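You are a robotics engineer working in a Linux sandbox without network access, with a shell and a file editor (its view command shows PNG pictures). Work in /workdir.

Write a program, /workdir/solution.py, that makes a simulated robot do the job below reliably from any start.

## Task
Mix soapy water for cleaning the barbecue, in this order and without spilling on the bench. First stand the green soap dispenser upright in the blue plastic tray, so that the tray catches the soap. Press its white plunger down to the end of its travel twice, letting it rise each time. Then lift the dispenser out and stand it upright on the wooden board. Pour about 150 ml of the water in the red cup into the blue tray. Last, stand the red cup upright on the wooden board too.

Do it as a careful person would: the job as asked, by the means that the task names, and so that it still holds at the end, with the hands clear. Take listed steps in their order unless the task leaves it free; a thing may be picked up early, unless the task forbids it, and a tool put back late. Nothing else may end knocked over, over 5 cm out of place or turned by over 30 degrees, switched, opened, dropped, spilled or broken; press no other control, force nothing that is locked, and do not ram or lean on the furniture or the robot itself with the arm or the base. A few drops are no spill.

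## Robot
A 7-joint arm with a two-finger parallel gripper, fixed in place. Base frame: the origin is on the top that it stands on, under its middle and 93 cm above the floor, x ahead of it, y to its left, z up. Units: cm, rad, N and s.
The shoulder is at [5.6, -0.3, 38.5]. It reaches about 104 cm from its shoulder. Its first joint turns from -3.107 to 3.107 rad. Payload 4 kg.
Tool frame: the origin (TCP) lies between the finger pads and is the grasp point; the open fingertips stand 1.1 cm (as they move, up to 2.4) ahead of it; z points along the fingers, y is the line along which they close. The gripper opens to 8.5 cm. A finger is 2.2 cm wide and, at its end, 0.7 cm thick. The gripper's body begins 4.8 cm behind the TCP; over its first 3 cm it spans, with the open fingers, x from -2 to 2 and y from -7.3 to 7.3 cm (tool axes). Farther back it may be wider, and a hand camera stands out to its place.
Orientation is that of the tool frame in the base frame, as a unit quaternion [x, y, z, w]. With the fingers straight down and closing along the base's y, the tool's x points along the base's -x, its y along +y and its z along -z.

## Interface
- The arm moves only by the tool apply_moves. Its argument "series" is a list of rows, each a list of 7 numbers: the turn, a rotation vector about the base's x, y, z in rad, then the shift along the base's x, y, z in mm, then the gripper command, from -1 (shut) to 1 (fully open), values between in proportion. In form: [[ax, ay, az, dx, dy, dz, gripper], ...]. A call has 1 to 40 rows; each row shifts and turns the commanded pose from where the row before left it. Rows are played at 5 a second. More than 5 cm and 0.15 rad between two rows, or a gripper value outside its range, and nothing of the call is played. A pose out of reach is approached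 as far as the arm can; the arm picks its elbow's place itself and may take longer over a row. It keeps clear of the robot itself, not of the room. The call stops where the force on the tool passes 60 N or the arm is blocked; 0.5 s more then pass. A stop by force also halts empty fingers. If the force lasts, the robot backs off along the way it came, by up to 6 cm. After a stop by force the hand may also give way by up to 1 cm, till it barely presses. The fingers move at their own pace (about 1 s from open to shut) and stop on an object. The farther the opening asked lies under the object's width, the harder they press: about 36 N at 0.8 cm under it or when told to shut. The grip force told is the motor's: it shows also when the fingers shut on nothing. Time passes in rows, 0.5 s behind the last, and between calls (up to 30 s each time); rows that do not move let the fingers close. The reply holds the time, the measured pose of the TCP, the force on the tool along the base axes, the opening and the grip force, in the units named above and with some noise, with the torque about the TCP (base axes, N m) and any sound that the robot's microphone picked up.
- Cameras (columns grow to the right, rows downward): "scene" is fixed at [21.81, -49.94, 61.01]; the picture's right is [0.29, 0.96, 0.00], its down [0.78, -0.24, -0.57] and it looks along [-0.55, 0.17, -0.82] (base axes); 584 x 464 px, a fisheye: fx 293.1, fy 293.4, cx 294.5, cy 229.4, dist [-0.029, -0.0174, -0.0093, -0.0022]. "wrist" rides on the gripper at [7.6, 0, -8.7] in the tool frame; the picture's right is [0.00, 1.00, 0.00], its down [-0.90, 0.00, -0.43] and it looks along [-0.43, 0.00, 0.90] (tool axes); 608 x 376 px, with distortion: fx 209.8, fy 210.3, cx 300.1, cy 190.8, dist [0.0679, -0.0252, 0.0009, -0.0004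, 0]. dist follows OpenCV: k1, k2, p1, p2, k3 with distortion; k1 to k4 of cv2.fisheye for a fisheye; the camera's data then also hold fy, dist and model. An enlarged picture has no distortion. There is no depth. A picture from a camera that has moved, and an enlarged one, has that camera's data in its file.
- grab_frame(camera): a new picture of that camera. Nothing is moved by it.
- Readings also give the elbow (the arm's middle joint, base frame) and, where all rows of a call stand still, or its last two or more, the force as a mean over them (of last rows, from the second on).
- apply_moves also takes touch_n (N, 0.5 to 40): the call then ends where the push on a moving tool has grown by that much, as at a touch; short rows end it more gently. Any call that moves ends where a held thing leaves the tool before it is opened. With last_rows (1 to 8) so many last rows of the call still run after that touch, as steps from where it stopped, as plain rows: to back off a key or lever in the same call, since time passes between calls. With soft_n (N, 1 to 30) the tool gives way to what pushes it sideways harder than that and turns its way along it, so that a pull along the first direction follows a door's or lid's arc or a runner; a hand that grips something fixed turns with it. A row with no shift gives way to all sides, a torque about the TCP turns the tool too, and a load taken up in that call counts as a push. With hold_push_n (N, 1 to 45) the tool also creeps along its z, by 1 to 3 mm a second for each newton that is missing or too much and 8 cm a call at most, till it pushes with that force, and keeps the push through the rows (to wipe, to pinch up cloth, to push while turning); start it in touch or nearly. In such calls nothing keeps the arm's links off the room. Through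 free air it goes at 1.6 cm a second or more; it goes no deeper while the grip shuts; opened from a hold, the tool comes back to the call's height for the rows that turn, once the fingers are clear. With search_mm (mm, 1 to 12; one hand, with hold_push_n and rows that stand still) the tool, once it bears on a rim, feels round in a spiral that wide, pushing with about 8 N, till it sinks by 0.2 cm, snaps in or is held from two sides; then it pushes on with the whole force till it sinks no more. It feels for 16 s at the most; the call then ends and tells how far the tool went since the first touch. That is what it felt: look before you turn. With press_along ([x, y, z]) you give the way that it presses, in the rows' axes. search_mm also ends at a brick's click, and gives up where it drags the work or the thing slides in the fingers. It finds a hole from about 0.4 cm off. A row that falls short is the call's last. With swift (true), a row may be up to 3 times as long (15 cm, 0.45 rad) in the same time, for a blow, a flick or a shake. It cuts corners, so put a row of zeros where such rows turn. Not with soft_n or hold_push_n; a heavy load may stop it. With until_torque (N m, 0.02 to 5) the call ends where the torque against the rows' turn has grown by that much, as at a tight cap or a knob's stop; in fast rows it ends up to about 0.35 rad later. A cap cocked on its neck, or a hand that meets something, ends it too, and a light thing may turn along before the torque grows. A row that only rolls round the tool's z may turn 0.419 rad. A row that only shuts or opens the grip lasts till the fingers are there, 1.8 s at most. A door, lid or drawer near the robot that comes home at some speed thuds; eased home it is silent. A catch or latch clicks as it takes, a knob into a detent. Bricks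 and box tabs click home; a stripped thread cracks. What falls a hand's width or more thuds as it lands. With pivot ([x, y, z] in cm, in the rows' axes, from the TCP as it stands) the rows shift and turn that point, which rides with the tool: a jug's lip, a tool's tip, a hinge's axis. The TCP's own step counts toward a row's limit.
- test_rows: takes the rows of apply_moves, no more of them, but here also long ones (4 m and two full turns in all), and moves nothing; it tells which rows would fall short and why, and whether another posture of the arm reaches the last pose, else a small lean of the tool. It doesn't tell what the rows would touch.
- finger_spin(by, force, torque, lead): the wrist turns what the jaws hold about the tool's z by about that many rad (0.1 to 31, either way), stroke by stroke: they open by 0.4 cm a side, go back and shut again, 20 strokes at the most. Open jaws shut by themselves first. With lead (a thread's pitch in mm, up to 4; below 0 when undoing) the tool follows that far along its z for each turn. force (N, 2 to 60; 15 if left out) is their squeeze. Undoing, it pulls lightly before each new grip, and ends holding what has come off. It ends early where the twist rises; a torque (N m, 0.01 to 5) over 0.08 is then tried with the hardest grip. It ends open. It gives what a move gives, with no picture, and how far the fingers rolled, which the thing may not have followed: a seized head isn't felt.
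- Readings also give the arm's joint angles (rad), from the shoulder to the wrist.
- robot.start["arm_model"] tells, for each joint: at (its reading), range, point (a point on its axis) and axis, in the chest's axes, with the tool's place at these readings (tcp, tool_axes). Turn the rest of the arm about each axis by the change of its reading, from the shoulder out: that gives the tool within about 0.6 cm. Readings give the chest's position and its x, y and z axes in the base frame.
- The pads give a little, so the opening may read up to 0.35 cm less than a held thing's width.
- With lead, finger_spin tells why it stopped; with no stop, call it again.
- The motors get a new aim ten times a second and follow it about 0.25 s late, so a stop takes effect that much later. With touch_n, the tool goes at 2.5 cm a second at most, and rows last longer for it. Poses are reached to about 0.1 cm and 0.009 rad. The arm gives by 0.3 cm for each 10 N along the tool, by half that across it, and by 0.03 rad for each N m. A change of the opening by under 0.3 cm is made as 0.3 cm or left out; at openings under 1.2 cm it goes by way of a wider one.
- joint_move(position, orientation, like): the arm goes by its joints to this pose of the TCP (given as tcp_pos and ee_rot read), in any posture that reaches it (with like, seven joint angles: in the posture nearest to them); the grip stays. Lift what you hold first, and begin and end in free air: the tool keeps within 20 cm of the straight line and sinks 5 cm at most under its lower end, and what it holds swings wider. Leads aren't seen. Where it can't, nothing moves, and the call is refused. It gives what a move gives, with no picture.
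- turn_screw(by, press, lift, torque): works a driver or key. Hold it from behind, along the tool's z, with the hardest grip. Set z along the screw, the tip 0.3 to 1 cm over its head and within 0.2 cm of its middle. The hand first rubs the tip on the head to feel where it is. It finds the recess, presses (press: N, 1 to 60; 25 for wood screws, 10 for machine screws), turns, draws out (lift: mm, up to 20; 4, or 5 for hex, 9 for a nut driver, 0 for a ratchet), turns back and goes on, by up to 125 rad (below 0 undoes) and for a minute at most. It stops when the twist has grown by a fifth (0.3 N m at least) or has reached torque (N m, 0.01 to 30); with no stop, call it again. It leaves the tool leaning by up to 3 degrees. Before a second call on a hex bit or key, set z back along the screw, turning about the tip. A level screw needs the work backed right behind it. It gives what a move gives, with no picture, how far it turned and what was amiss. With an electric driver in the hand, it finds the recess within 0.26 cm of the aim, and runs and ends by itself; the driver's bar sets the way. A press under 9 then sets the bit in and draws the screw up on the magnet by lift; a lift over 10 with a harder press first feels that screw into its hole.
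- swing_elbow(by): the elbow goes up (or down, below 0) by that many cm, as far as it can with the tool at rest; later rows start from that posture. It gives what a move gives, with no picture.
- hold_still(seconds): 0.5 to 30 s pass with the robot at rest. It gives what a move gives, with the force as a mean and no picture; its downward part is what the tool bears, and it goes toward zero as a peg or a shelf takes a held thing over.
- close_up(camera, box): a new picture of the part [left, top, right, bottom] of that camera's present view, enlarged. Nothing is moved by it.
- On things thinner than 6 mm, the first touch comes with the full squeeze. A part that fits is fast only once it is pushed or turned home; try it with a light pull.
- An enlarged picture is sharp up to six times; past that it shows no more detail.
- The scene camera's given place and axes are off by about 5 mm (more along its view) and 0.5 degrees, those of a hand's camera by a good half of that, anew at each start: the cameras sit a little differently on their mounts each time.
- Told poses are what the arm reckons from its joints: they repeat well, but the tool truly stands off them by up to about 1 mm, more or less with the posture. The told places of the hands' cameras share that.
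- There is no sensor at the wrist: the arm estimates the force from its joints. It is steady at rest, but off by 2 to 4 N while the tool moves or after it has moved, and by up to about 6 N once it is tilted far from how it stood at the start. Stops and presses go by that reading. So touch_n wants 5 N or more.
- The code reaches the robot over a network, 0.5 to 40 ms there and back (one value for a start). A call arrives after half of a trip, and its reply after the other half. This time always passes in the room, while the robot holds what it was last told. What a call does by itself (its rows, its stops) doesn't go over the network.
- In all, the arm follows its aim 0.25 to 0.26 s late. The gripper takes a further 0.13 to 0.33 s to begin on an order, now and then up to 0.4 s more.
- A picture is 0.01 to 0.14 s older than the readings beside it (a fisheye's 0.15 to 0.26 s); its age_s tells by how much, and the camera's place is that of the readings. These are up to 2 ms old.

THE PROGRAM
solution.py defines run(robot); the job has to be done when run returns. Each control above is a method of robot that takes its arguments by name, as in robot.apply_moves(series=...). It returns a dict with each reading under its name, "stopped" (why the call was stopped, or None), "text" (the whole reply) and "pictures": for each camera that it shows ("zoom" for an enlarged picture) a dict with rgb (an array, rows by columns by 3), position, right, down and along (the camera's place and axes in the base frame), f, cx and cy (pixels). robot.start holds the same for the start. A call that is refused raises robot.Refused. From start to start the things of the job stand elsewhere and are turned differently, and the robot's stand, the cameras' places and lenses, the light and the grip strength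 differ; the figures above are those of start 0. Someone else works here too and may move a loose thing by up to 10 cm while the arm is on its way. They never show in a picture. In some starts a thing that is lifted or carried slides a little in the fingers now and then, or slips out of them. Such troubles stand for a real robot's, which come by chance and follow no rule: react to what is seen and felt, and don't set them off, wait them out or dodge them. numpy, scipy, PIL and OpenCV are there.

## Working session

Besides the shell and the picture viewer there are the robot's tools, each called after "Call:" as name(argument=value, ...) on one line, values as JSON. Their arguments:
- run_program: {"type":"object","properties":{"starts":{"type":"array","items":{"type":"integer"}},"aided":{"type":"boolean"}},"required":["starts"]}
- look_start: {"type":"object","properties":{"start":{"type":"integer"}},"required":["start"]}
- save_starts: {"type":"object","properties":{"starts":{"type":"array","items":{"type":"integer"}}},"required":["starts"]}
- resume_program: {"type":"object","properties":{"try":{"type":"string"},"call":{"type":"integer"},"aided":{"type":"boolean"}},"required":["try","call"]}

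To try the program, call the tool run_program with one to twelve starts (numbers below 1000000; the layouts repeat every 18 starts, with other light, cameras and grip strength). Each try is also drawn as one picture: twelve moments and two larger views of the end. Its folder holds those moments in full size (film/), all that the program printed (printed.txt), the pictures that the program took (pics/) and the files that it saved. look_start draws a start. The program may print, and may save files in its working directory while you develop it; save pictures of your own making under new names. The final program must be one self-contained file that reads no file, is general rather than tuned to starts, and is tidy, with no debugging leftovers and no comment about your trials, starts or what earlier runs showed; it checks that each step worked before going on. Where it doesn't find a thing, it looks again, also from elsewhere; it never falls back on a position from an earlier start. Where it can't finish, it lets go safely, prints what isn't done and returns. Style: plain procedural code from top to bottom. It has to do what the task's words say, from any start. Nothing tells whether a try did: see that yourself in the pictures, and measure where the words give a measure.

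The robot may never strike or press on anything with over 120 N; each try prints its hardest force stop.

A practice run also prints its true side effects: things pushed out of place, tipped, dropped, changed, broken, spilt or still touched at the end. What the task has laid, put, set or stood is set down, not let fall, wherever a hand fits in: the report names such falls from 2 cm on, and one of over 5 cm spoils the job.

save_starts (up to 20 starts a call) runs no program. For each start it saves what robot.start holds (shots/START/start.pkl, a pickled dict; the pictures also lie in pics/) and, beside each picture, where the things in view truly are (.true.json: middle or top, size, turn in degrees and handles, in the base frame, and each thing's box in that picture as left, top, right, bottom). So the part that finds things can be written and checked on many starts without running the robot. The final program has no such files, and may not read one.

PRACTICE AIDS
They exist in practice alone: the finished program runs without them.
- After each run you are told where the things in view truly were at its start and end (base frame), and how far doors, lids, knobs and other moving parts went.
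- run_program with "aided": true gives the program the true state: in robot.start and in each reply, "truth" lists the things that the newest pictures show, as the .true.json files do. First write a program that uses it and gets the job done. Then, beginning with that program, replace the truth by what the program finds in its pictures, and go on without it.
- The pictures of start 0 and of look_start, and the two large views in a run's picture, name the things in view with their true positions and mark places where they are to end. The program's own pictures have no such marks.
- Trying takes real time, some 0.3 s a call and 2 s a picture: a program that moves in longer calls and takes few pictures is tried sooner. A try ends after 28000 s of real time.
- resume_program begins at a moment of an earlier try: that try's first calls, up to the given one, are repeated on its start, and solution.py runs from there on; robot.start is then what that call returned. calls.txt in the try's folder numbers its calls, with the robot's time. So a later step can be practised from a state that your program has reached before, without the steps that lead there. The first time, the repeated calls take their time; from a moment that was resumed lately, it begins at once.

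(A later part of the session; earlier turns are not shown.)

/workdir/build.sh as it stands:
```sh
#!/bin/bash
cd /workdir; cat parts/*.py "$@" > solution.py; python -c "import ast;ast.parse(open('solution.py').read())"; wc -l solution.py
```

```bash
cd /workdir && cat parts/50_task.py parts/55_upright.py
```

```text
# ---------------------------------------------------------------- ways to take and to set down

def grip_track(name, foot, heading, dip, support, held=None):
    """Poses from the stand-off in to the grip on a standing thing, and from there straight up."""
    tool = facing(heading, dip)
    grip = foot - tool @ held["foot"] if held else foot + GRIP_HEIGHT[name] * UP - GRIP_SHORT * level(heading)
    back, up = np.array([[1, 0.6, 0.3, 0, 0], [0, 0, 0, 0, 1]])[..., None]
    tool = tool[..., None, :, :]
    return grip[..., None, :] - STAND_OFF * back * tool[..., 2] + SUPPORTS[support][1] * up * UP, tool


def spout_cost(turn, dip):
    """Cost of how near the hand comes to the plunger and the spout, turned that far from the hand's heading."""
    tcp, tool = grip_track("dispenser", np.zeros(3), -turn, dip, "bench")
    hand = tcp[:, 3, None] + HAND[:, :3] @ tool[:, 0].swapaxes(-1, -2)
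    top = np.array(LOADS["dispenser"])[6:]
    gap = (np.linalg.norm(hand[:, :, None] - top[:, :3], axis=-1) - HAND[:, 3:] - top[:, 3]).min((1, 2))
    over_the_hand = ramp(np.abs(wrapped(turn)), 1.3, 2.2)  # there it would catch if the dispenser slid
    return 1.5 * ramp(gap, 2.5, 0) ** 2 + BLOCKED * (gap < 0) + 1.5 * over_the_hand


def taking_ways(job, name):
    place = job["things"][name]
    dip, heading = combinations(GRIP_DIPS[name], HEADINGS)
    turn = place[3] - heading
    extra = spout_cost(turn, dip) if name == "dispenser" else 0 * dip
    tcp, tool = grip_track(name, place[:3], heading, dip, support_at(job, place))
    return stances(job, tcp, tool, extra, name, dip=dip, turn=turn, heading=heading)


def tray_ways(job, name, dips, turns):
    """Ways to stand the dispenser in the tray, its spout over the tray's longer part, for each grip."""
    tray = job["things"]["tray"]
    dip, turn, axis, askew = combinations(np.unique(dips), np.unique(turns), tray[3] + np.array([0, np.pi]),
                                          np.radians([-40, -28, -14, 0, 14, 28, 40]))
    foot = tray[:3] - 3.2 * level(axis) - 1.2 * np.sin(askew)[:, None] * level(axis + np.pi / 2)
    foot = foot + SUPPORTS["tray"][0] * UP
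    tcp, tool = grip_track(name, foot, axis + askew - turn, dip, "tray", job["held"])
    return stances(job, tcp[:, ::-1], tool, 4 * askew ** 2, name, dip=dip, turn=turn, foot=foot)


def board_ways(job, name, dips, turns=None):
    """Ways to stand a thing well within the board, where it lies on the bench, and apart from the other thing."""
    things = job["things"]
    dip, x, y, heading = combinations(np.unique(dips), [-11.0, -5.5, 0.0, 5.5, 11.0], [-5.5, 0.0, 5.5],
                                      HEADINGS[::1 if np.size(dips) == 1 else 2])
    foot = things["board"][:3] + np.column_stack([x, y, 0 * x + SUPPORTS["board"][0]]) @ spin(UP, things["board"][3]).T
    edge = outside(*local(things["bench"], foot)[:, :2].T, *SHAPES["bench"][0][1:])
    extra = 0.3 * (x / 11) ** 2 + 0.4 * (y / 5.5) ** 2 + 2 * ramp(edge, -9, -3) + BLOCKED * (edge > -3)
    if name == "cup" and "dispenser" in things:
        room = outside(*(local(things["dispenser"], foot)[:, :2] - [2, 0]).T, 6, 4, 4)
        extra = extra + ramp(room, 12, 6) + BLOCKED * (room < 6)
    elif name == "dispenser" and job["held"]:
        extra = extra + hindrance(job, foot, heading + job["held"]["turn"])
    tcp, tool = grip_track(name, foot, heading, dip, "board", job["held"])
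    return stances(job, tcp[:, ::-1], tool, extra, name, dip=dip, foot=foot)


def bench_ways(job):
    """Ways to stand the held thing on a free part of the bench."""
    things, held = job["things"], job["held"]
    x, y, heading = combinations(np.arange(-75, 76, 6.0), [-14.0, -7.0, 0.0, 7.0, 14.0], HEADINGS[::3])
    foot = things["bench"][:3] + np.column_stack([x, y, 0 * x]) @ spin(UP, things["bench"][3]).T
    extra = 0.03 * np.linalg.norm(foot - job["tcp"], axis=1)
    extra += BLOCKED * (outside(foot[:, 0] - STAND[0][0], foot[:, 1] - STAND[0][1], *STAND[0][3:6]) < 6)
    for name in set(things) - {"bench"}:
        extra += BLOCKED * (outside(*local(things[name], foot)[:, :2].T, *BLOCKS[name][0][1:4]) < 6)
    tcp, tool = grip_track(held["name"], foot, heading, held["dip"] + 0 * x, "bench", held)
    return stances(job, tcp[:, ::-1], tool, extra, held["name"], foot=foot)


def hindrance(job, foot, turn):
    """The cost of standing the cup on the board later, with the dispenser at each of these places."""
    cup = sorted_ways(board_ways(dict(job, held=None), "cup", GRIP_DIPS["cup"][:2]), 1500)
    cost = 0.0
    for point in (foot, foot + 0.7 * SPOUT_LENGTH * level(turn)):
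        for back in (0, 8, 16, 24):
            room = cdist(point[:, :2], (cup["tcp"][:, 1] - back * cup["tool"][:, 1, :, 2])[:, :2])
            cost = np.maximum(cost, ramp(room, 18, 13) + 10 * ramp(room, 13, 8))
    return (cup["cost"] + cost).min(1, initial=BLOCKED / 2)


# ---------------------------------------------------------------- taking and setting down

def let_go(job, distance=STAND_OFF):
    """Open the fingers, note where the held thing is left and draw back from it."""
    held, job["held"] = job["held"], None
    if held:
        heading = np.arctan2(job["tool"][1, 2], job["tool"][0, 2])
        place = np.append(job["tcp"] + job["tool"] @ held["foot"], heading + held["turn"])
        place[2] = SUPPORTS[support_at(job, place)][0]
        job["things"][held["name"]] = place
    set_grip(job, OPEN)
    glide(job, job["tcp"] - distance * job["tool"][:, 2], job["tool"], 1.5)


def close_in(job, name, way):
    """From the stand-off, look at a thing, close in on it and grip it.  Returns whether it is in the fingers."""
    for step in (1, 3):
        moved = settled_look(job, name)
        if moved is None or moved > 1.8:
            return False
        tcp, tool = grip_track(name, job["things"][name][:3], way["heading"], way["dip"], "bench")
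        if glide(job, tcp[step], tool[0], 0.5, touch_n=6):
            return False
    set_grip(job, 2 * (LEAST_WIDTH[name] - 0.3) / 8.5 - 1)
    return abs(job["width"] - GRIP_WIDTH[name]) < 0.6


def take(job, name, next_ways):
    """Pick a thing up, with a grip that suits the ways that come next.  Returns whether it is held."""
    if not inspect(job, name):
        survey(job, [picture(job, "scene"), picture(job)])
        return False
    ways = taking_ways(job, name)
    way = travel(job, chained(ways, next_ways(job, name, ways["dip"], ways["turn"])))
    if way is None:
        raise RuntimeError(f"found no way to the {name}")
    if not close_in(job, name, way):
        let_go(job, (job["tcp"] - way["tcp"][0]) @ job["tool"][:, 2])
        return False
    place = job["things"].pop(name)
    job["held"] = {"name": name, "dip": way["dip"], "turn": way["turn"], "axes": job["tool"].T @ spin(UP, place[3]),
                   "foot": (place[:3] - job["tcp"]) @ job["tool"]}
    # At the end of its reach the arm has to draw a thing nearer before it can lift it.
    nearer = 3 * max(shoulder_torque(job["arm"], job["q"], name) - MOST_TORQUE, 0) * level(way["heading"])
    lift = SUPPORTS[support_at(job, place)][1]
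    clear = job["tcp"] + lift * UP - nearer
    if nearer.any():
        glide(job, job["tcp"] + UP - nearer, way["tool"][0], 0.6)
    if not slipped_out(job):
        glide(job, clear, way["tool"][0], 1.0)
    if not slipped_out(job) and look_at_load(job) > place[2] + lift - 1.5:
        return True
    lower(job, place[:3] - nearer, way["tool"][0])
    let_go(job)
    return False


def lower(job, foot, tool):
    """Lower the held thing till it stands with its foot at a place.  Returns whether it does."""
    if slipped_out(job):
        return False
    look_at_load(job)
    tcp = foot - tool @ job["held"]["foot"]
    glide(job, np.append(tcp[:2], job["tcp"][2]), tool, 0.5)
    if job["tcp"][2] > tcp[2] + 2.5:
        glide(job, tcp + 2.0 * UP, tool, 0.5, touch_n=8)
    # The force reading drifts while the arm moves, so a touch counts once the thing is low enough or goes no lower.
    for _ in range(6):
        before = job["tcp"][2]
        if slipped_out(job) or not glide(job, tcp - 2.0 * UP, tool, 0.25, touch_n=6) or slipped_out(job):
            return False
        if job["tcp"][2] < tcp[2] + 0.1:
            return True
        if before - job["tcp"][2] < 0.3:
            return look_at_load(job) < foot[2] + 1.2
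    return False


def carry(job, support, next_ways):
    """Carry the held thing to the start of a way at a support, making sure that the support is where it was seen.

    Returns that way, or None if the thing has slipped out of the fingers.
    """
    held = job["held"]
    shift = scene_shift(job, support, picture(job, "scene"))
    for _ in range(4):
        ways = next_ways(job, held["name"], held["dip"], held["turn"])
        if shift is None or shift > 1.2:
            seen = glimpse(job, support, ways)
            if seen:
                look_at_load(job)
            ways = next_ways(job, held["name"], held["dip"], held["turn"]) if seen else None
        way = ways and travel(job, ways)
        if slipped_out(job):
            let_go(job, 8.0)
            return None
        if way is None:
            break
        shift = scene_shift(job, support, picture(job, "scene"))
        if shift is None or shift < 2.0:
            return way
    raise RuntimeError(f"could not bring the {held['name']} to the {support}")


def stands_on(job, name, support):
    """Whether a thing is seen upright and well within its support; in the tray, with its spout over it too."""
    if not inspect(job, name):
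        return False
    if update_things(job, job["view"], support) is None and not inspect(job, support):
        raise RuntimeError(f"did not see the {support}")
    place, under = job["things"][name], job["things"][support]
    margins = [(place[:3], 3.0)] + [(place[:3] + SPOUT_LENGTH * level(place[3]), 0.7)] * (support == "tray")
    return all(outside(*local(under, point)[:2], *SHAPES[support][0][1:]) < -margin for point, margin in margins)


def put_down(job):
    """Stand a held thing on a free part of the bench, or failing that right below, and let go of it."""
    if job["held"] and not slipped_out(job):
        way = travel(job, bench_ways(job))
        if way is None or not lower(job, way["foot"], way["tool"][1]):
            glide(job, job["tcp"] * [1, 1, 0] + 5 * UP, job["tool"], 0.4, touch_n=8)
    if job["held"]:
        let_go(job)


def stand(job, name, support):
    """See to it that a thing stands on the board or in the tray."""
    next_ways = tray_ways if support == "tray" else board_ways
    for attempt in range(8):
        if attempt and name == "dispenser" and not job["held"]:
            set_upright(job)
        way = carry(job, support, next_ways) if job["held"] or take(job, name, next_ways) else None
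        if way is None:
            continue
        if lower(job, way["foot"], way["tool"][1]):
            let_go(job)
            if stands_on(job, name, support):
                return
        elif slipped_out(job):
            let_go(job)
        else:
            glide(job, way["tcp"][0], way["tool"][0], 1.0)
            job["scene"].pop(support, None)
    raise RuntimeError(f"could not stand the {name} on the {support}")


# ---------------------------------------------------------------- pumping

def press_track(job, heading, dip, heights):
    """Poses that hold the lower edge of the shut fingertips at heights over the middle of the plunger."""
    tool = facing(heading, dip)[..., None, :, :]
    top = job["things"]["dispenser"][:3] + PLUNGER_TOP * UP
    return top + np.outer(heights, UP) - tool @ FINGERTIP, tool


def stroke(job, way):
    """Press the plunger till it sinks no more, then let it rise.  Returns whether it went its whole travel."""
    (above, top, pressed), (tool,) = press_track(job, way["heading"], way["dip"], [3.0, 0.0, -PLUNGER_TRAVEL])
    glide(job, above, tool, 1.0)
    wait(job, 0.5)
    rest, at_end = job["force"][2], False
    if not glide(job, pressed, tool, 0.3):
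        for _ in range(14):
            before = job["tcp"][2]
            noted(job, job["robot"].apply_moves(series=[[0, 0, 0, 0, 0, dz, job["grip"]] for dz in (-2, 0, 0)]))
            push, depth = job["force"][2] - rest, top[2] - job["tcp"][2]
            at_end = push > 16 and before - job["tcp"][2] < 0.06 and abs(depth - PLUNGER_TRAVEL) < 0.6
            if at_end or push > 30 or depth > PLUNGER_TRAVEL + 0.8:
                break
    glide(job, above, tool, 0.5)
    wait(job, 2.0)
    return at_end


def pump(job):
    """Press the plunger down to the end of its travel twice."""
    strokes = 0
    for _ in range(4):
        heading, dip = combinations(HEADINGS, np.radians([55.0, 70.0, 85.0]))
        tcp, tool = press_track(job, heading, dip, [12.0, 6.0, 0.0, -2.0])
        way = travel(job, stances(job, tcp, tool, ramp(dip, 1.5, 0.9), "dispenser", heading=heading, dip=dip))
        if way is None:
            break
        moved = settled_look(job, "dispenser")
        if moved is None or moved > 1.8:
            if not stands_on(job, "dispenser", "tray"):
                stand(job, "dispenser", "tray")
            continue
        set_grip(job, SHUT)
        while strokes < 2 and stroke(job, way):
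            strokes += 1
        glide(job, way["tcp"][0], way["tool"][0])
        set_grip(job, OPEN)
        if strokes == 2:
            return
    raise RuntimeError(f"pressed the plunger {strokes} of 2 times")


# ---------------------------------------------------------------- a toppled dispenser

def axes_about(axis):
    """A thing's axes with its z along the given axis and its x as far down as can be."""
    down = axis[2] * axis - UP + 1e-6 * np.roll(axis, 1)
    down /= np.linalg.norm(down)
    return np.column_stack([down, np.cross(axis, down), axis])


def toppled_fit(views, middle, axis, steps, turn_too=True):
    """The dispenser's middle and axis, refined by its outline in several pictures, and the fit's quality."""
    body = corners("dispenser", np.zeros(4)) - BALANCE * UP
    for step, turning in zip(*combinations(steps, range(1 + turn_too))):
        axes, edges, effects = axes_about(axis), [], []
        for view in views:
            points, normals = hull_outline(view, middle + body @ axes.T)
            edges.append(edges_across(view, likeness(view, "dispenser"), points, normals, step)
                         * in_sight(view, points)[:, None])
            effects.append(np.cross(points - middle, normals) @ axes[:, :2] / BALANCE if turning else normals)
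        motion, quality = best_motion(np.vstack(edges), np.vstack(effects))
        if turning:
            axis = Rotation.from_rotvec(axes[:, :2] @ motion * step / BALANCE).apply(axis)
        else:
            middle = middle + step * motion
    return middle, axis, quality


def toppled_pose(views, near):
    """The middle and the axis of the dispenser, however it lies near a place, and the fit's quality."""
    x, y, z = combinations(near[0] + np.arange(-25, 26), near[1] + np.arange(-25, 26), np.arange(3.5, 10))
    points = np.stack([x, y, z], -1)[None]
    green = sum(sampled(view, cv2.GaussianBlur(likeness(view, "dispenser"), (0, 0), 9), points) for view in views)
    heading, rise = combinations(HEADINGS[::3], [0.0, 0.55, 1.1, 1.55])
    fits = [toppled_fit(views, points[0, green.argmax()] + 0.8 * axis, axis, [0.3])
            for axis in np.cos(rise)[:, None] * level(heading) + np.sin(rise)[:, None] * UP]
    fits = [toppled_fit(views, *fit[:2], [0.2, 0.15, 0.1, 0.1]) for fit in sorted(fits, key=lambda fit: -fit[2])[:8]]
    white = [np.mean([sampled(view, likeness(view, "white"), (middle + (SPOUT_HEIGHT - BALANCE) * axis)[None, None])
                      for view in views]) for middle, axis, _ in fits]
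    return fits[np.argmax([fit[2] + 0.15 * head for fit, head in zip(fits, white)])]


def righting_ways(job, middle, axis):
    """Ways to grip the toppled dispenser at its middle, lift it and swing it upright."""
    dip, roll, heading = combinations(GRIP_DIPS["dispenser"][1:3], HEADINGS[::2], HEADINGS[::3])
    grip = axes_about(axis) @ facing(roll, dip)
    swing = Rotation.from_matrix(facing(heading, dip) @ grip.swapaxes(-1, -2)).as_rotvec()
    shares = [0, 0, 0, 0, 0.2, 0.4, 0.6, 0.8, 1]
    tool = np.stack([Rotation.from_rotvec(share * swing).as_matrix() @ grip for share in shares], 1)
    tcp = np.stack([middle - back * STAND_OFF * grip[..., 2] for back in (1, 0.5, 0)]
                   + [np.broadcast_to([*middle[:2], 16.5], swing.shape)] * 6, 1)
    extra = 0.5 * np.linalg.norm(swing, axis=1) + 4 * np.abs(grip[:, 2, 1]) + unsafe_to_carry(job, tcp[:, -1])
    if support_at(job, middle) == "tray":
        job = dict(job, things={name: place for name, place in job["things"].items() if name != "tray"})
    return stances(job, tcp, tool, extra, "dispenser", dip=dip)


def right_it(job, middle, axis):
    """Take the toppled dispenser, swing it upright and stand it on the bench."""
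    way = travel(job, righting_ways(job, middle, axis))
    if way is None:
        raise RuntimeError("found no way to the toppled dispenser")
    middle, axis, _ = toppled_fit([picture(job)], middle, axis, [0.15, 0.06], turn_too=False)
    blocked = glide(job, middle - STAND_OFF * way["tool"][0][:, 2], way["tool"][0], 0.5)
    if not blocked and not glide(job, middle, way["tool"][0], 0.5, touch_n=8):
        set_grip(job, 2 * (LEAST_WIDTH["dispenser"] - 0.3) / 8.5 - 1)
    if abs(job["width"] - GRIP_WIDTH["dispenser"]) > 0.5:
        let_go(job)
        return
    axes = facing(0.0, way["dip"]).T
    job["held"] = {"name": "dispenser", "dip": way["dip"], "turn": 0.0, "axes": axes, "foot": -BALANCE * axes[:, 2]}
    del job["things"]["dispenser"]
    for tcp, tool in zip(way["tcp"][3:], way["tool"][3:]):
        if not slipped_out(job):
            glide(job, tcp, tool, 1.0)
    if not slipped_out(job):
        look_at_load(job)
    put_down(job)


def set_upright(job):
    """Look from several sides at the dispenser, which may have fallen, and see to it that it stands."""
    for _ in range(4):
        near, views = job["things"]["dispenser"][:3], []
        for _ in range(3):
            if go_and_see(job, near + 4 * UP, [38.0, 46.0], [view["position"] for view in views]):
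                views.append(picture(job))
        middle, axis, quality = toppled_pose(views, near) if len(views) > 1 else (near, UP, 0.0)
        if quality < 0.3:
            survey(job, [picture(job, "scene"), picture(job)])
            continue
        for name in ("tray", "board"):
            update_things(job, views[-1], name)
        foot = SUPPORTS[support_at(job, middle)][0]
        job["things"]["dispenser"] = np.array([*middle[:2], foot, job["things"]["dispenser"][3]])
        if axis[2] > 0.98:
            return
        right_it(job, middle, axis)
    raise RuntimeError("could not set the toppled dispenser upright")
```

```bash
cd /workdir && cat parts/60_pour.py parts/90_run.py dev/tail.py dev/dbg.sh dev/ed.py
```

```text
# ---------------------------------------------------------------- pouring

def water_kept(lip, tilt):
    """The ml in the cup under a level plane that meets its wall at a height, for tilts of the cup."""
    z = np.linspace(*CUP_INSIDE[0], 400)
    radius = np.interp(z, *CUP_INSIDE)
    chord = (np.interp(lip, *CUP_INSIDE) - (lip - z) / np.tan(np.maximum(tilt, 1e-6))[..., None]) / radius
    angle = 2 * np.arccos(np.clip(chord, -1, 1))
    return (radius ** 2 * (angle - np.sin(angle)) / 2).mean(-1) * (z[-1] - z[0])


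def seen_level(view, foot, axes):
    """The height at which the grey water meets the cup's red wall, and how clear that edge is."""
    heights = np.arange(0.6, 9.5, 0.04)
    ring = (np.interp(heights, *CUP_INSIDE) - 0.06)[:, None, None] * AROUND
    edge = ring + (heights[:, None] - ring @ axes[2] / axes[2, 2])[..., None] * UP
    eye = (view["position"] - foot) @ axes
    at_mouth = eye + (edge - eye) * (CUP_HEIGHT - eye[2]) / (edge[..., 2:] - eye[2])
    seen = np.linalg.norm(at_mouth[..., :2], axis=-1) < CUP_MOUTH - 0.3
    inner, outer = (sampled(view, likeness(view, "water"), foot + (edge + s * AROUND) @ axes.T) for s in (-0.08, 0.08))
    score = ((inner - outer) * seen).sum(1) / (seen.sum(1) + 3)
    return heights[score.argmax()], score.max()


def water_in_cup(job, way):
    """The ml of water that the hand camera sees in the held cup, or None, and the cup's lean the way it will tip."""
    for _ in range(3):
        wait(job, 1.5)
        if slipped_out(job):
            break
        look_at_load(job)
        upright = job["tool"] @ job["held"]["axes"]
        rim = job["tcp"] + job["tool"] @ job["held"]["foot"] + CUP_HEIGHT * upright[:, 2]
        u, v, _ = project(job["view"], rim - upright[:, 2])
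        box = np.clip([u - 130, v - 110, u + 130, v + 110], 0, 2 * job["view"]["rgb"].shape[1::-1]).astype(int)
        view = as_view(job, job["robot"].close_up(camera="wrist", box=box.tolist())["pictures"]["zoom"], True)
        readings = []
        for lean in np.radians(np.arange(-4.0, 17.0)):
            axes = spin(job["tool"][:, 1], -lean) @ upright
            foot, quality = held_foot(view, "cup", rim - CUP_HEIGHT * axes[:, 2], axes)
            readings.append((quality, *seen_level(view, foot, axes), lean))
        quality, height, clarity, lean = max(readings, key=lambda reading: 3 * reading[0] + reading[2])
        if quality > 0.5 and clarity > 0.08:
            return float(water_kept(height, 0.0)), lean * np.cos(way["side"])
    return None, 0.0


def pour_track(job, heading, side, dip, rim, tilts):
    """Poses that tip the cup about its lip, low over the middle of the tray.

    It tips toward `side` of the hand's heading; `rim` is the middle of its mouth in the tool frame.
    """
    upright, way = facing(-side, dip), heading + side
    tool = spin(UP, way)[..., None, :, :] @ spin([0, 1, 0], tilts) @ upright[..., None, :, :]
    lip = rim + CUP_MOUTH * upright[..., 0, :]
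    over = job["things"]["tray"][:3] - 1.5 * level(way)[..., None, :] + np.outer(8 + CUP_HEIGHT * np.cos(tilts), UP)
    return over - (tool @ lip[..., None, :, None])[..., 0], tool


def pouring_ways(job, name, dips, turns=None):
    """Ways to pour into the tray and to go on to the board, for each dip of the grip."""
    dip, heading, side = combinations(np.unique(dips), HEADINGS, np.radians([-90, -45, 0, 45, 90]))
    rim = np.array([GRIP_SHORT, 0, CUP_HEIGHT - GRIP_HEIGHT[name]]) @ facing(0.0, dip)
    tcp, tool = pour_track(job, heading, side, dip, rim, np.linspace(0, MOST_TILT, 8))
    crosswise = np.abs(np.sin(heading + side - job["things"]["tray"][3]))
    ways = stances(job, tcp, tool, 0.4 * crosswise, name, dip=dip, heading=heading, side=side)
    return chained(ways, board_ways(job, name, dips))


def tip(job, way, tilt):
    """Tip the cup over the tray, let the water run till it stops, and right the cup again.  Returns whether it did."""
    held = job["held"]
    rim = held["foot"] + CUP_HEIGHT * held["axes"][:, 2]
    tcp, tool = pour_track(job, way["heading"], way["side"], held["dip"], rim, np.linspace(0, tilt, 36))
    tipped = not glide(job, tcp[0], tool[0]) and not play(job, tcp[1:], tool[1:])
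    if tipped:
        wait(job, 3.0)
    back = np.linalg.norm(tool - job["tool"], axis=(1, 2)).argmin()
    play(job, tcp[:back + 1:2][::-1], tool[:back + 1:2][::-1])
    return tipped


def pour(job):
    """Pour from the cup into the tray, measuring by the water's level before and after."""
    tilts, full, poured = np.linspace(MOST_TILT, 0, 150), None, False
    for _ in range(6):
        way = carry(job, "tray", pouring_ways) if job["held"] or take(job, "cup", pouring_ways) else None
        left, lean = water_in_cup(job, way) if way else (None, 0.0)
        full, surplus = full or left, OVER_THE_LIP
        for _ in range(4):
            if left is None or full - left > POUR_ML - 12:
                break
            tilt = np.interp(full - POUR_ML - surplus, water_kept(CUP_HEIGHT, tilts), tilts) - lean
            poured = tip(job, way, tilt) or poured
            earlier, (left, lean) = lean, water_in_cup(job, way)
            if left is not None:
                surplus = min(left - water_kept(CUP_HEIGHT, tilt + min(lean, earlier)), surplus + 10)
        if left is not None and full - left > POUR_ML - 12:
            print(f"Poured about {full - left:.0f} of {full:.0f} ml.")
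            return
        if poured:
            print("Poured by the cup's tilt; the level afterwards did not confirm the amount.")
            return
    raise RuntimeError("could not measure out the water")


# ---------------------------------------------------------------- the job

def run(robot):
    job = {"robot": robot, "arm": arm_model(robot.start), "things": {}, "scene": {}, "held": None, "grip": OPEN,
           "camera_shift": np.zeros(3), "dice": np.random.default_rng(0)}
    noted(job, robot.start)
    pictures = robot.start["pictures"]
    to_do = ["stand the dispenser in the tray", "press its plunger twice", "stand the dispenser on the board",
             "pour the water into the tray", "stand the cup on the board"]
    try:
        survey(job, [as_view(job, pictures["scene"], False), as_view(job, pictures["wrist"], True)])
        stand(job, "dispenser", "tray")
        to_do.pop(0)
        pump(job)
        to_do.pop(0)
        stand(job, "dispenser", "board")
        to_do.pop(0)
        pour(job)
        to_do.pop(0)
        stand(job, "cup", "board")
        to_do = ["leave the dispenser standing on the board"]
        if not stands_on(job, "dispenser", "board"):
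            stand(job, "dispenser", "board")
        print("All steps are done.")
    except (RuntimeError, robot.Refused) as trouble:
        put_down(job)
        print(f"Stopped: {trouble}. Not done: {'; '.join(to_do)}.")


# ======== development logging ========
import pickle as _pickle, time as _time, traceback as _tb
np.set_printoptions(linewidth=200, suppress=True, precision=2)
_OUT = open('debug.txt', 'w'); _print = print
def print(*a):
    _print(*a, file=_OUT, flush=True)
    if str(a[0])[:4] in ('Pour', 'All ', 'Stop'): _print(*a)
    if str(a[0]) == '  STOPPED': _print('stop', a[1], str(a[3])[:40])
_LOG = []; _VIEWS = []; _TRUTH = {}; _JOB = {}
_NAMES = {'board': 'wooden board', 'tray': 'blue plastic tray', 'dispenser': 'dish soap dispenser', 'cup': 'plastic cup', 'bottle': 'washing-up liquid'}
class _Proxy:
    def __init__(s, r):
        s._r = r; s.start = r.start; s.Refused = r.Refused; s.n = 0; s.clock = 0
        for t in r.start.get('truth', []): _TRUTH[t['name']] = t
    def __getattr__(s, name):
        f = getattr(s._r, name)
        def call(**k):
            s.n += 1
            try: r = f(**k)
            except s._r.Refused as e:
                print('  REFUSED', s.n, name, str(e)[:300]); raise
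            for t in r.get('truth', []) or []: _TRUTH[t['name']] = t
            s.clock = r.get('clock', s.clock)
            _LOG.append((s.n, name, k, {a: b for a, b in r.items() if a != 'pictures'}))
            if r.get('stopped') and 'as much as was asked' not in r['text']: print('  STOPPED', s.n, name, r['stopped'], r['text'][:300].replace('\n', ' | '))
            if name == 'joint_move':
                d = np.abs(np.array(r['joint angles']) - k['like']).max()
                if d > 0.25: print('  off plan', s.n, np.array(k['like']), r['joint angles'])
            return r
        return call
def _tag(): return '[%3d %5.1fs]' % (_JOB['job']['robot'].n, _JOB['job']['robot'].clock)
def _err(name, p):
    t = _TRUTH.get(_NAMES.get(name))
    if t is None: return '%s@(%.1f,%.1f)' % (name[:4], p[0], p[1])
    s = '%s(%.2f,%.2f' % (name[:4], p[0] - t['centre'][0], p[1] - t['centre'][1])
    if name in ('tray', 'board'): s += ',%.0f' % np.degrees(wrapped(2 * (p[3] - np.radians(t['yaw']))) / 2)
    if name == 'dispenser': s += ',%.0f' % np.degrees(wrapped(p[3] - np.radians(t['yaw'] - 90)))
    return s + ')'
def _wrap(name, after):
    if name not in globals(): return
    f = globals()[name]
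    def g(*a, **k):
        if isinstance(a[0], dict) and 'robot' in a[0]: _JOB['job'] = a[0]
        t = _time.process_time(); r = f(*a, **k); after(r, _time.process_time() - t, *a, **k); return r
    globals()[name] = g
def _keep(r, t, job, *a, **k):
    _VIEWS.append({'view': {a: b for a, b in r.items() if a != 'maps'}, 'truth': dict(_TRUTH), 'n': job['robot'].n, 'q': job['q'], 'width': job['width'],
                   'things': {a: b.copy() for a, b in job['things'].items()}, 'held': _pickle.loads(_pickle.dumps(job['held'])), 'shift': job['camera_shift']})
_wrap('as_view', _keep)
_wrap('find_things', lambda r, t, job, *a: print(_tag(), 'find', ' '.join(_err(n, p) for n, p in job['things'].items()), '%.1fs' % t))
def _looked(r, t, job, view, wanted):
    old = _VIEWS[-1]['things']; _VIEWS[-1]['wanted'] = wanted
    moved = ' '.join('MOVED ' + _err(n, p) for n, p in job['things'].items() if n != wanted and n in old and np.abs(p - old[n]).max() > 0.01)
    if wanted is None:
        if moved: print(_tag(), 'scene look', moved)
        return
    q = fitted(view, wanted, job['things'][wanted])
    print(_tag(), 'look', _err(wanted, job['things'][wanted]), 'q%.2f s%.2f' % q[1:], 'UNSEEN' if r is None else 'm%.1f' % r, moved)
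_wrap('update_things', _looked)
def _short(r):
    if isinstance(r, dict): return {k: round(float(v), 2) for k, v in r.items() if np.ndim(v) == 0 and not isinstance(v, (str, dict))}
    return r
for _n in ('take', 'carry', 'glimpse', 'lower', 'stands_on', 'stroke', 'close_in', 'pour', 'pump', 'travel', 'stand', 'let_go'):
    _wrap(_n, lambda r, t, job, *a, _n=_n, **k: print(_tag(), _n, [x for x in a if isinstance(x, str)], '->', _short(r), 'tcp', job['tcp'], 'w', job['width'], 'q', job['q'], '%.1fs' % t))
_wrap('route', lambda r, t, job, goal: r[1] > 0.8 and print(_tag(), 'route', goal, 'cost %.2f %.1fs' % (r[1], t)))
_wrap('stances', lambda r, t, *a, **k: (t > 1.5 or r['cost'].min(initial=50) > 5) and print(_tag(), 'stances n=%d best %.2f %.1fs' % (len(r['cost']), r['cost'].min(initial=50), t)))
_wrap('spout_turn', lambda r, t, *a: print('      spout %.0f clarity %.2f' % (np.degrees(r[0]), r[1])))
_wrap('water_in_cup', lambda r, t, job, way: print(_tag(), 'water', r[0] and round(r[0]), 'lean %.0f' % np.degrees(r[1]), 'true tilt', _TRUTH.get('plastic cup', {}).get('tilt')))
def _load(r, t, job):
    h = job['held']; T = _TRUTH.get(_NAMES[h['name']])
    print(_tag(), 'load grip %.1f foot z %.1f' % (-h['foot'] @ h['axes'][:, 2], r), *(('true %.1f tilt' % T['foot_top_z'][0], T['tilt']) if T else ()))
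_wrap('look_at_load', _load)
_wrap('tip', lambda r, t, job, way, tilt: print(_tag(), 'tip %.1f' % np.degrees(tilt)))
_wrap('scene_shift', lambda r, t, job, name, view: print(_tag(), 'scene', name, r if r is None else '%.1f' % r))
def _lying(r, t, *a, **k):
    T, P = _TRUTH.get('dish soap dispenser'), _TRUTH.get('dish soap pump')
    print('   toppled', r[0], r[1], 'q%.2f %.1fs' % (r[2], t), *(('true', T['centre'], T['tilt'], 'pump', P and P['centre']) if T else ()))
_wrap('toppled_pose', _lying)
_wrap('set_upright', lambda r, t, job: print(_tag(), 'set_upright', r))
#EXTRA
_run = run
def run(robot):
    try: _run(_Proxy(robot))
    except Exception: print(_tb.format_exc()); _print(_tb.format_exc()[-300:])
    _pickle.dump({'log': _LOG, 'views': _VIEWS, 'arm_model': robot.start['arm_model'], 'chest position': robot.start['chest position']}, open('log.pkl', 'wb'))
#!/bin/bash
# usage: dbg.sh run from to
awk -v a=${2:-0} -v b=${3:-9999} '{ if (match($0,/^\[ *[0-9]+/)) { n=substr($0,2,RLENGTH-1)+0 } if (n>=a && n<=b) print }' /workdir/runs/$1/debug.txt | grep -vE "^\[[^]]*\] (carry|glimpse|stand|take) .*-> (True|\{|None)" | sed -E "s/ \[\] ->//; s/ [0-9.]+s$//; s/  +/ /g; s/'//g" | cut -c1-${4:-170}
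def sub(f,a,b,cnt=1):
    import glob
    f=glob.glob('/workdir/parts/%s*'%f)[0]
    s=open(f).read(); assert s.count(a)>=1,(f,a); open(f,'w').write(s.replace(a,b) if cnt==0 else s.replace(a,b,cnt))
def between(f,a,b,new):
    import glob
    f=glob.glob('/workdir/parts/%s*'%f)[0]
    s=open(f).read(); i=s.index(a); j=s.index(b,i) if b else len(s); open(f,'w').write(s[:i]+new+s[j:])
```

```bash
cd /workdir && ./build.sh dev/tail.py && ls runs | tail -5
```

```text
1478 solution.py
025_start16
025_start17
025_start4
025_start8
025_start9
```

Call:
run_program(starts=[303,304,305,306,307,308,309,310,311])

```text
start 303: the program ran to its end; ended at 55 s after 36 calls; force stops 0; side effects: none; picture: runs/026_start303/film.png
truly, at the start (base frame, cm): dish soap dispenser middle [58.3, 44.4, 6.6], turned 2.0 degrees; blue plastic tray middle [35.0, 43.9, 2.8], turned -141.0 degrees; dish soap pump middle [58.4, 43.1, 16.5], slid to -0.0 (shut 0.0, open 1.3); wooden board middle [35.5, 7.9, 1.1], turned -139.0 degrees; plastic cup middle [63.5, 55.7, 5.0], turned 73.0 degrees
truly, at the end (base frame, cm): dish soap dispenser middle [58.3, 44.4, 6.6], turned 2.0 degrees; blue plastic tray middle [35.0, 43.9, 2.8], turned -141.0 degrees; dish soap pump middle [58.4, 43.1, 16.5], slid to -0.0 (shut 0.0, open 1.3); wooden board middle [35.5, 7.9, 1.1], turned -139.0 degrees; plastic cup middle [63.5, 55.7, 5.0], turned 73.0 degrees
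truly, parts that move: dish soap pump slides from 0 (shut) to 13 (open) mm: -0 at the start, -0 to -0 on the way, -0 at the end
Stopped: did not find the cup. Not done: stand the dispenser in the tray; press its plunger twice; stand the dispenser on the board; pour the water into the tray; stand the cup on the board.

start 304: the program ran to its end; ended at 350 s after 231 calls; force stops 0; side effects: none; picture: runs/026_start304/film.png
truly, at the start (base frame, cm): dish soap dispenser middle [46.2, -18.0, 6.6], turned -17.0 degrees; blue plastic tray middle [49.9, -41.8, 2.8], turned 126.0 degrees; dish soap pump middle [45.8, -19.2, 16.5], slid to -0.0 (shut 0.0, open 1.3); wooden board middle [76.9, -69.3, 1.1], turned 161.0 degrees; plastic cup middle [25.7, -21.3, 5.0], turned -45.0 degrees
truly, at the end (base frame, cm): dish soap dispenser middle [71.4, -60.1, 8.8], turned 151.0 degrees; blue plastic tray middle [49.9, -41.8, 2.8], turned 126.0 degrees; dish soap pump middle [72.0, -59.0, 18.7], slid to -0.0 (shut 0.0, open 1.3); wooden board middle [76.9, -69.3, 1.1], turned 161.0 degrees; plastic cup middle [64.0, -70.8, 7.2], turned 98.0 degrees
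truly, parts that move: dish soap pump slides from 0 (shut) to 13 (open) mm: -0 at the start, -0 to 13 on the way, -0 at the end; top bench drawer slides from 0 (shut) to 330 (open) mm: 0 at the start, 0 to 0 on the way, 0 at the end
Poured about 151 of 201 ml.
All steps are done.

start 305: the program ran to its end; ended at 470 s after 300 calls; force stops 0; side effects: none; picture: runs/026_start305/film.png
truly, at the start (base frame, cm): dish soap dispenser middle [90.1, 2.2, 6.6], turned 119.0 degrees; blue plastic tray middle [55.3, 10.4, 2.8], turned -179.0 degrees; dish soap pump middle [91.2, 2.8, 16.5], slid to -0.0 (shut 0.0, open 1.3); wooden board middle [27.8, -10.5, 1.1], turned -80.0 degrees; plastic cup middle [95.5, -13.7, 5.0], turned 130.0 degrees
truly, at the end (base frame, cm): dish soap dispenser middle [25.4, -0.3, 8.8], turned 124.0 degrees; blue plastic tray middle [55.4, 10.4, 2.8], turned -179.0 degrees; dish soap pump middle [26.4, 0.4, 18.7], slid to -0.0 (shut 0.0, open 1.3); wooden board middle [27.8, -10.5, 1.1], turned -80.0 degrees; plastic cup middle [28.5, -15.8, 7.2], turned 29.0 degrees
truly, parts that move: dish soap pump slides from 0 (shut) to 13 (open) mm: -0 at the start, -0 to 13 on the way, -0 at the end
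stop 33 stopped in row 6: the held thing left th
stop 74 the held thing left the tool; the comman
Poured about 145 of 208 ml.
All steps are done.

start 306: the program ran to its end; ended at 57 s after 36 calls; force stops 0; side effects: none; picture: runs/026_start306/film.png
truly, at the start (base frame, cm): dish soap dispenser middle [5.4, 32.6, 6.6], turned -31.0 degrees; blue plastic tray middle [25.7, -12.6, 2.8], turned -171.0 degrees; dish soap pump middle [4.8, 31.5, 16.5], slid to -0.0 (shut 0.0, open 1.3); wooden board middle [18.2, -54.5, 1.1], turned -151.0 degrees; plastic cup middle [16.7, 28.0, 5.0], turned 10.0 degrees
truly, at the end (base frame, cm): dish soap dispenser middle [5.4, 32.6, 6.6], turned -31.0 degrees; blue plastic tray middle [25.7, -12.6, 2.8], turned -171.0 degrees; dish soap pump middle [4.8, 31.5, 16.5], slid to -0.0 (shut 0.0, open 1.3); wooden board middle [18.2, -54.5, 1.1], turned -151.0 degrees; plastic cup middle [16.7, 28.0, 5.0], turned 10.0 degrees; washing-up liquid middle [25.0, 49.2, 11.3], turned 0.0 degrees
truly, parts that move: dish soap pump slides from 0 (shut) to 13 (open) mm: -0 at the start, -0 to -0 on the way, -0 at the end
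Stopped: found no way to the dispenser. Not done: stand the dispenser in the tray; press its plunger twice; stand the dispenser on the board; pour the water into the tray; stand the cup on the board.

start 307: the program ran to its end; ended at 435 s after 281 calls; force stops 0; side effects: none; picture: runs/026_start307/film.png
truly, at the start (base frame, cm): dish soap dispenser middle [21.1, 31.6, 6.6], turned 127.0 degrees; blue plastic tray middle [25.2, 53.4, 2.8], turned -124.0 degrees; dish soap pump middle [22.1, 32.4, 16.5], slid to -0.0 (shut 0.0, open 1.3); wooden board middle [64.8, 69.2, 1.1], turned 18.0 degrees; plastic cup middle [5.1, 36.8, 5.0], turned 118.0 degrees
truly, at the end (base frame, cm): dish soap dispenser middle [53.0, 71.3, 8.8], turned 149.0 degrees; blue plastic tray middle [25.2, 53.4, 2.8], turned -124.0 degrees; dish soap pump middle [53.7, 72.3, 18.7], slid to -0.0 (shut 0.0, open 1.3); wooden board middle [64.8, 69.2, 1.1], turned 18.0 degrees; plastic cup middle [55.6, 60.1, 7.2], turned -48.0 degrees
truly, parts that move: dish soap pump slides from 0 (shut) to 13 (open) mm: -0 at the start, -0 to 13 on the way, -0 at the end; top bench drawer slides from 0 (shut) to 330 (open) mm: 0 at the start, 0 to 0 on the way, 0 at the end
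stop 33 the held thing left the tool; the comman
Poured about 147 of 201 ml.
All steps are done.

start 308: the program ran to its end; ended at 263 s after 170 calls; force stops 0; side effects: none; picture: runs/026_start308/film.png
truly, at the start (base frame, cm): dish soap dispenser middle [28.8, -34.6, 6.6], turned -128.0 degrees; blue plastic tray middle [49.1, -39.0, 2.8], turned 62.0 degrees; dish soap pump middle [27.8, -33.8, 16.5], slid to -0.0 (shut 0.0, open 1.3); wooden board middle [72.8, -65.4, 1.1], turned -51.0 degrees; plastic cup middle [27.2, -13.0, 5.0], turned 14.0 degrees
truly, at the end (base frame, cm): dish soap dispenser middle [77.3, -61.4, 8.8], turned 5.0 degrees; blue plastic tray middle [49.2, -39.0, 2.8], turned 62.0 degrees; dish soap pump middle [77.4, -62.7, 18.7], slid to -0.0 (shut 0.0, open 1.3); wooden board middle [72.8, -65.4, 1.1], turned -51.0 degrees; plastic cup middle [61.7, -60.5, 7.2], turned -87.0 degrees
truly, parts that move: dish soap pump slides from 0 (shut) to 13 (open) mm: -0 at the start, -0 to 13 on the way, -0 at the end; top bench drawer slides from 0 (shut) to 330 (open) mm: 0 at the start, 0 to 0 on the way, 0 at the end
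Poured about 154 of 204 ml.
All steps are done.

start 309: the program ran to its end; ended at 362 s after 225 calls; force stops 0; side effects: none; picture: runs/026_start309/film.png
truly, at the start (base frame, cm): dish soap dispenser middle [32.7, 12.1, 6.6], turned 105.0 degrees; blue plastic tray middle [58.2, 8.8, 2.8], turned -153.0 degrees; dish soap pump middle [33.9, 12.4, 16.5], slid to -0.0 (shut 0.0, open 1.3); wooden board middle [102.3, 8.3, 1.1], turned -78.0 degrees; plastic cup middle [15.0, 31.7, 5.0], turned -56.0 degrees
truly, at the end (base frame, cm): dish soap dispenser middle [96.0, 18.0, 8.8], turned -171.0 degrees; blue plastic tray middle [58.2, 8.8, 2.8], turned -153.0 degrees; dish soap pump middle [95.8, 19.2, 18.7], slid to -0.0 (shut 0.0, open 1.3); wooden board middle [102.3, 8.3, 1.1], turned -78.0 degrees; plastic cup middle [98.4, 1.8, 7.2], turned 142.0 degrees
truly, parts that move: dish soap pump slides from 0 (shut) to 13 (open) mm: -0 at the start, -0 to 13 on the way, -0 at the end; top bench drawer slides from 0 (shut) to 330 (open) mm: 0 at the start, 0 to 0 on the way, 0 at the end
stop 31 the held thing left the tool; the comman
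Poured about 147 of 197 ml.
All steps are done.

start 310: the program ran to its end; ended at 299 s after 185 calls; force stops 0; side effects: none; picture: runs/026_start310/film.png
truly, at the start (base frame, cm): dish soap dispenser middle [24.2, 18.8, 6.6], turned -44.0 degrees; blue plastic tray middle [28.1, 53.3, 2.8], turned -38.0 degrees; dish soap pump middle [23.3, 17.9, 16.5], slid to -0.0 (shut 0.0, open 1.3); wooden board middle [57.6, 72.7, 1.1], turned -88.0 degrees; plastic cup middle [20.0, 40.0, 5.0], turned -8.0 degrees
truly, at the end (base frame, cm): dish soap dispenser middle [58.8, 62.2, 8.8], turned 53.0 degrees; blue plastic tray middle [28.1, 53.4, 2.8], turned -38.0 degrees; dish soap pump middle [59.7, 61.5, 18.7], slid to -0.0 (shut 0.0, open 1.3); wooden board middle [57.6, 72.7, 1.1], turned -88.0 degrees; plastic cup middle [52.5, 78.8, 7.2], turned -129.0 degrees
truly, parts that move: dish soap pump slides from 0 (shut) to 13 (open) mm: -0 at the start, -0 to 13 on the way, -0 at the end
Poured about 151 of 200 ml.
All steps are done.

start 311: the program ran to its end; ended at 317 s after 197 calls; force stops 0; side effects: none; picture: runs/026_start311/film.png
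truly, at the start (base frame, cm): dish soap dispenser middle [46.4, 30.5, 6.6], turned -164.0 degrees; blue plastic tray middle [25.5, 46.9, 2.8], turned 128.0 degrees; dish soap pump middle [46.0, 31.7, 16.5], slid to -0.0 (shut 0.0, open 1.3); wooden board middle [54.4, 69.1, 1.1], turned 94.0 degrees; plastic cup middle [4.9, 45.9, 5.0], turned 34.0 degrees
truly, at the end (base frame, cm): dish soap dispenser middle [55.4, 58.8, 8.8], turned 119.0 degrees; blue plastic tray middle [25.5, 46.9, 2.8], turned 128.0 degrees; dish soap pump middle [56.5, 59.4, 18.7], slid to -0.0 (shut 0.0, open 1.3); wooden board middle [54.4, 69.1, 1.1], turned 94.0 degrees; plastic cup middle [53.8, 74.6, 7.2], turned -106.0 degrees
truly, parts that move: dish soap pump slides from 0 (shut) to 13 (open) mm: -0 at the start, -0 to 13 on the way, -0 at the end
Poured about 143 of 201 ml.
All steps are done.
```

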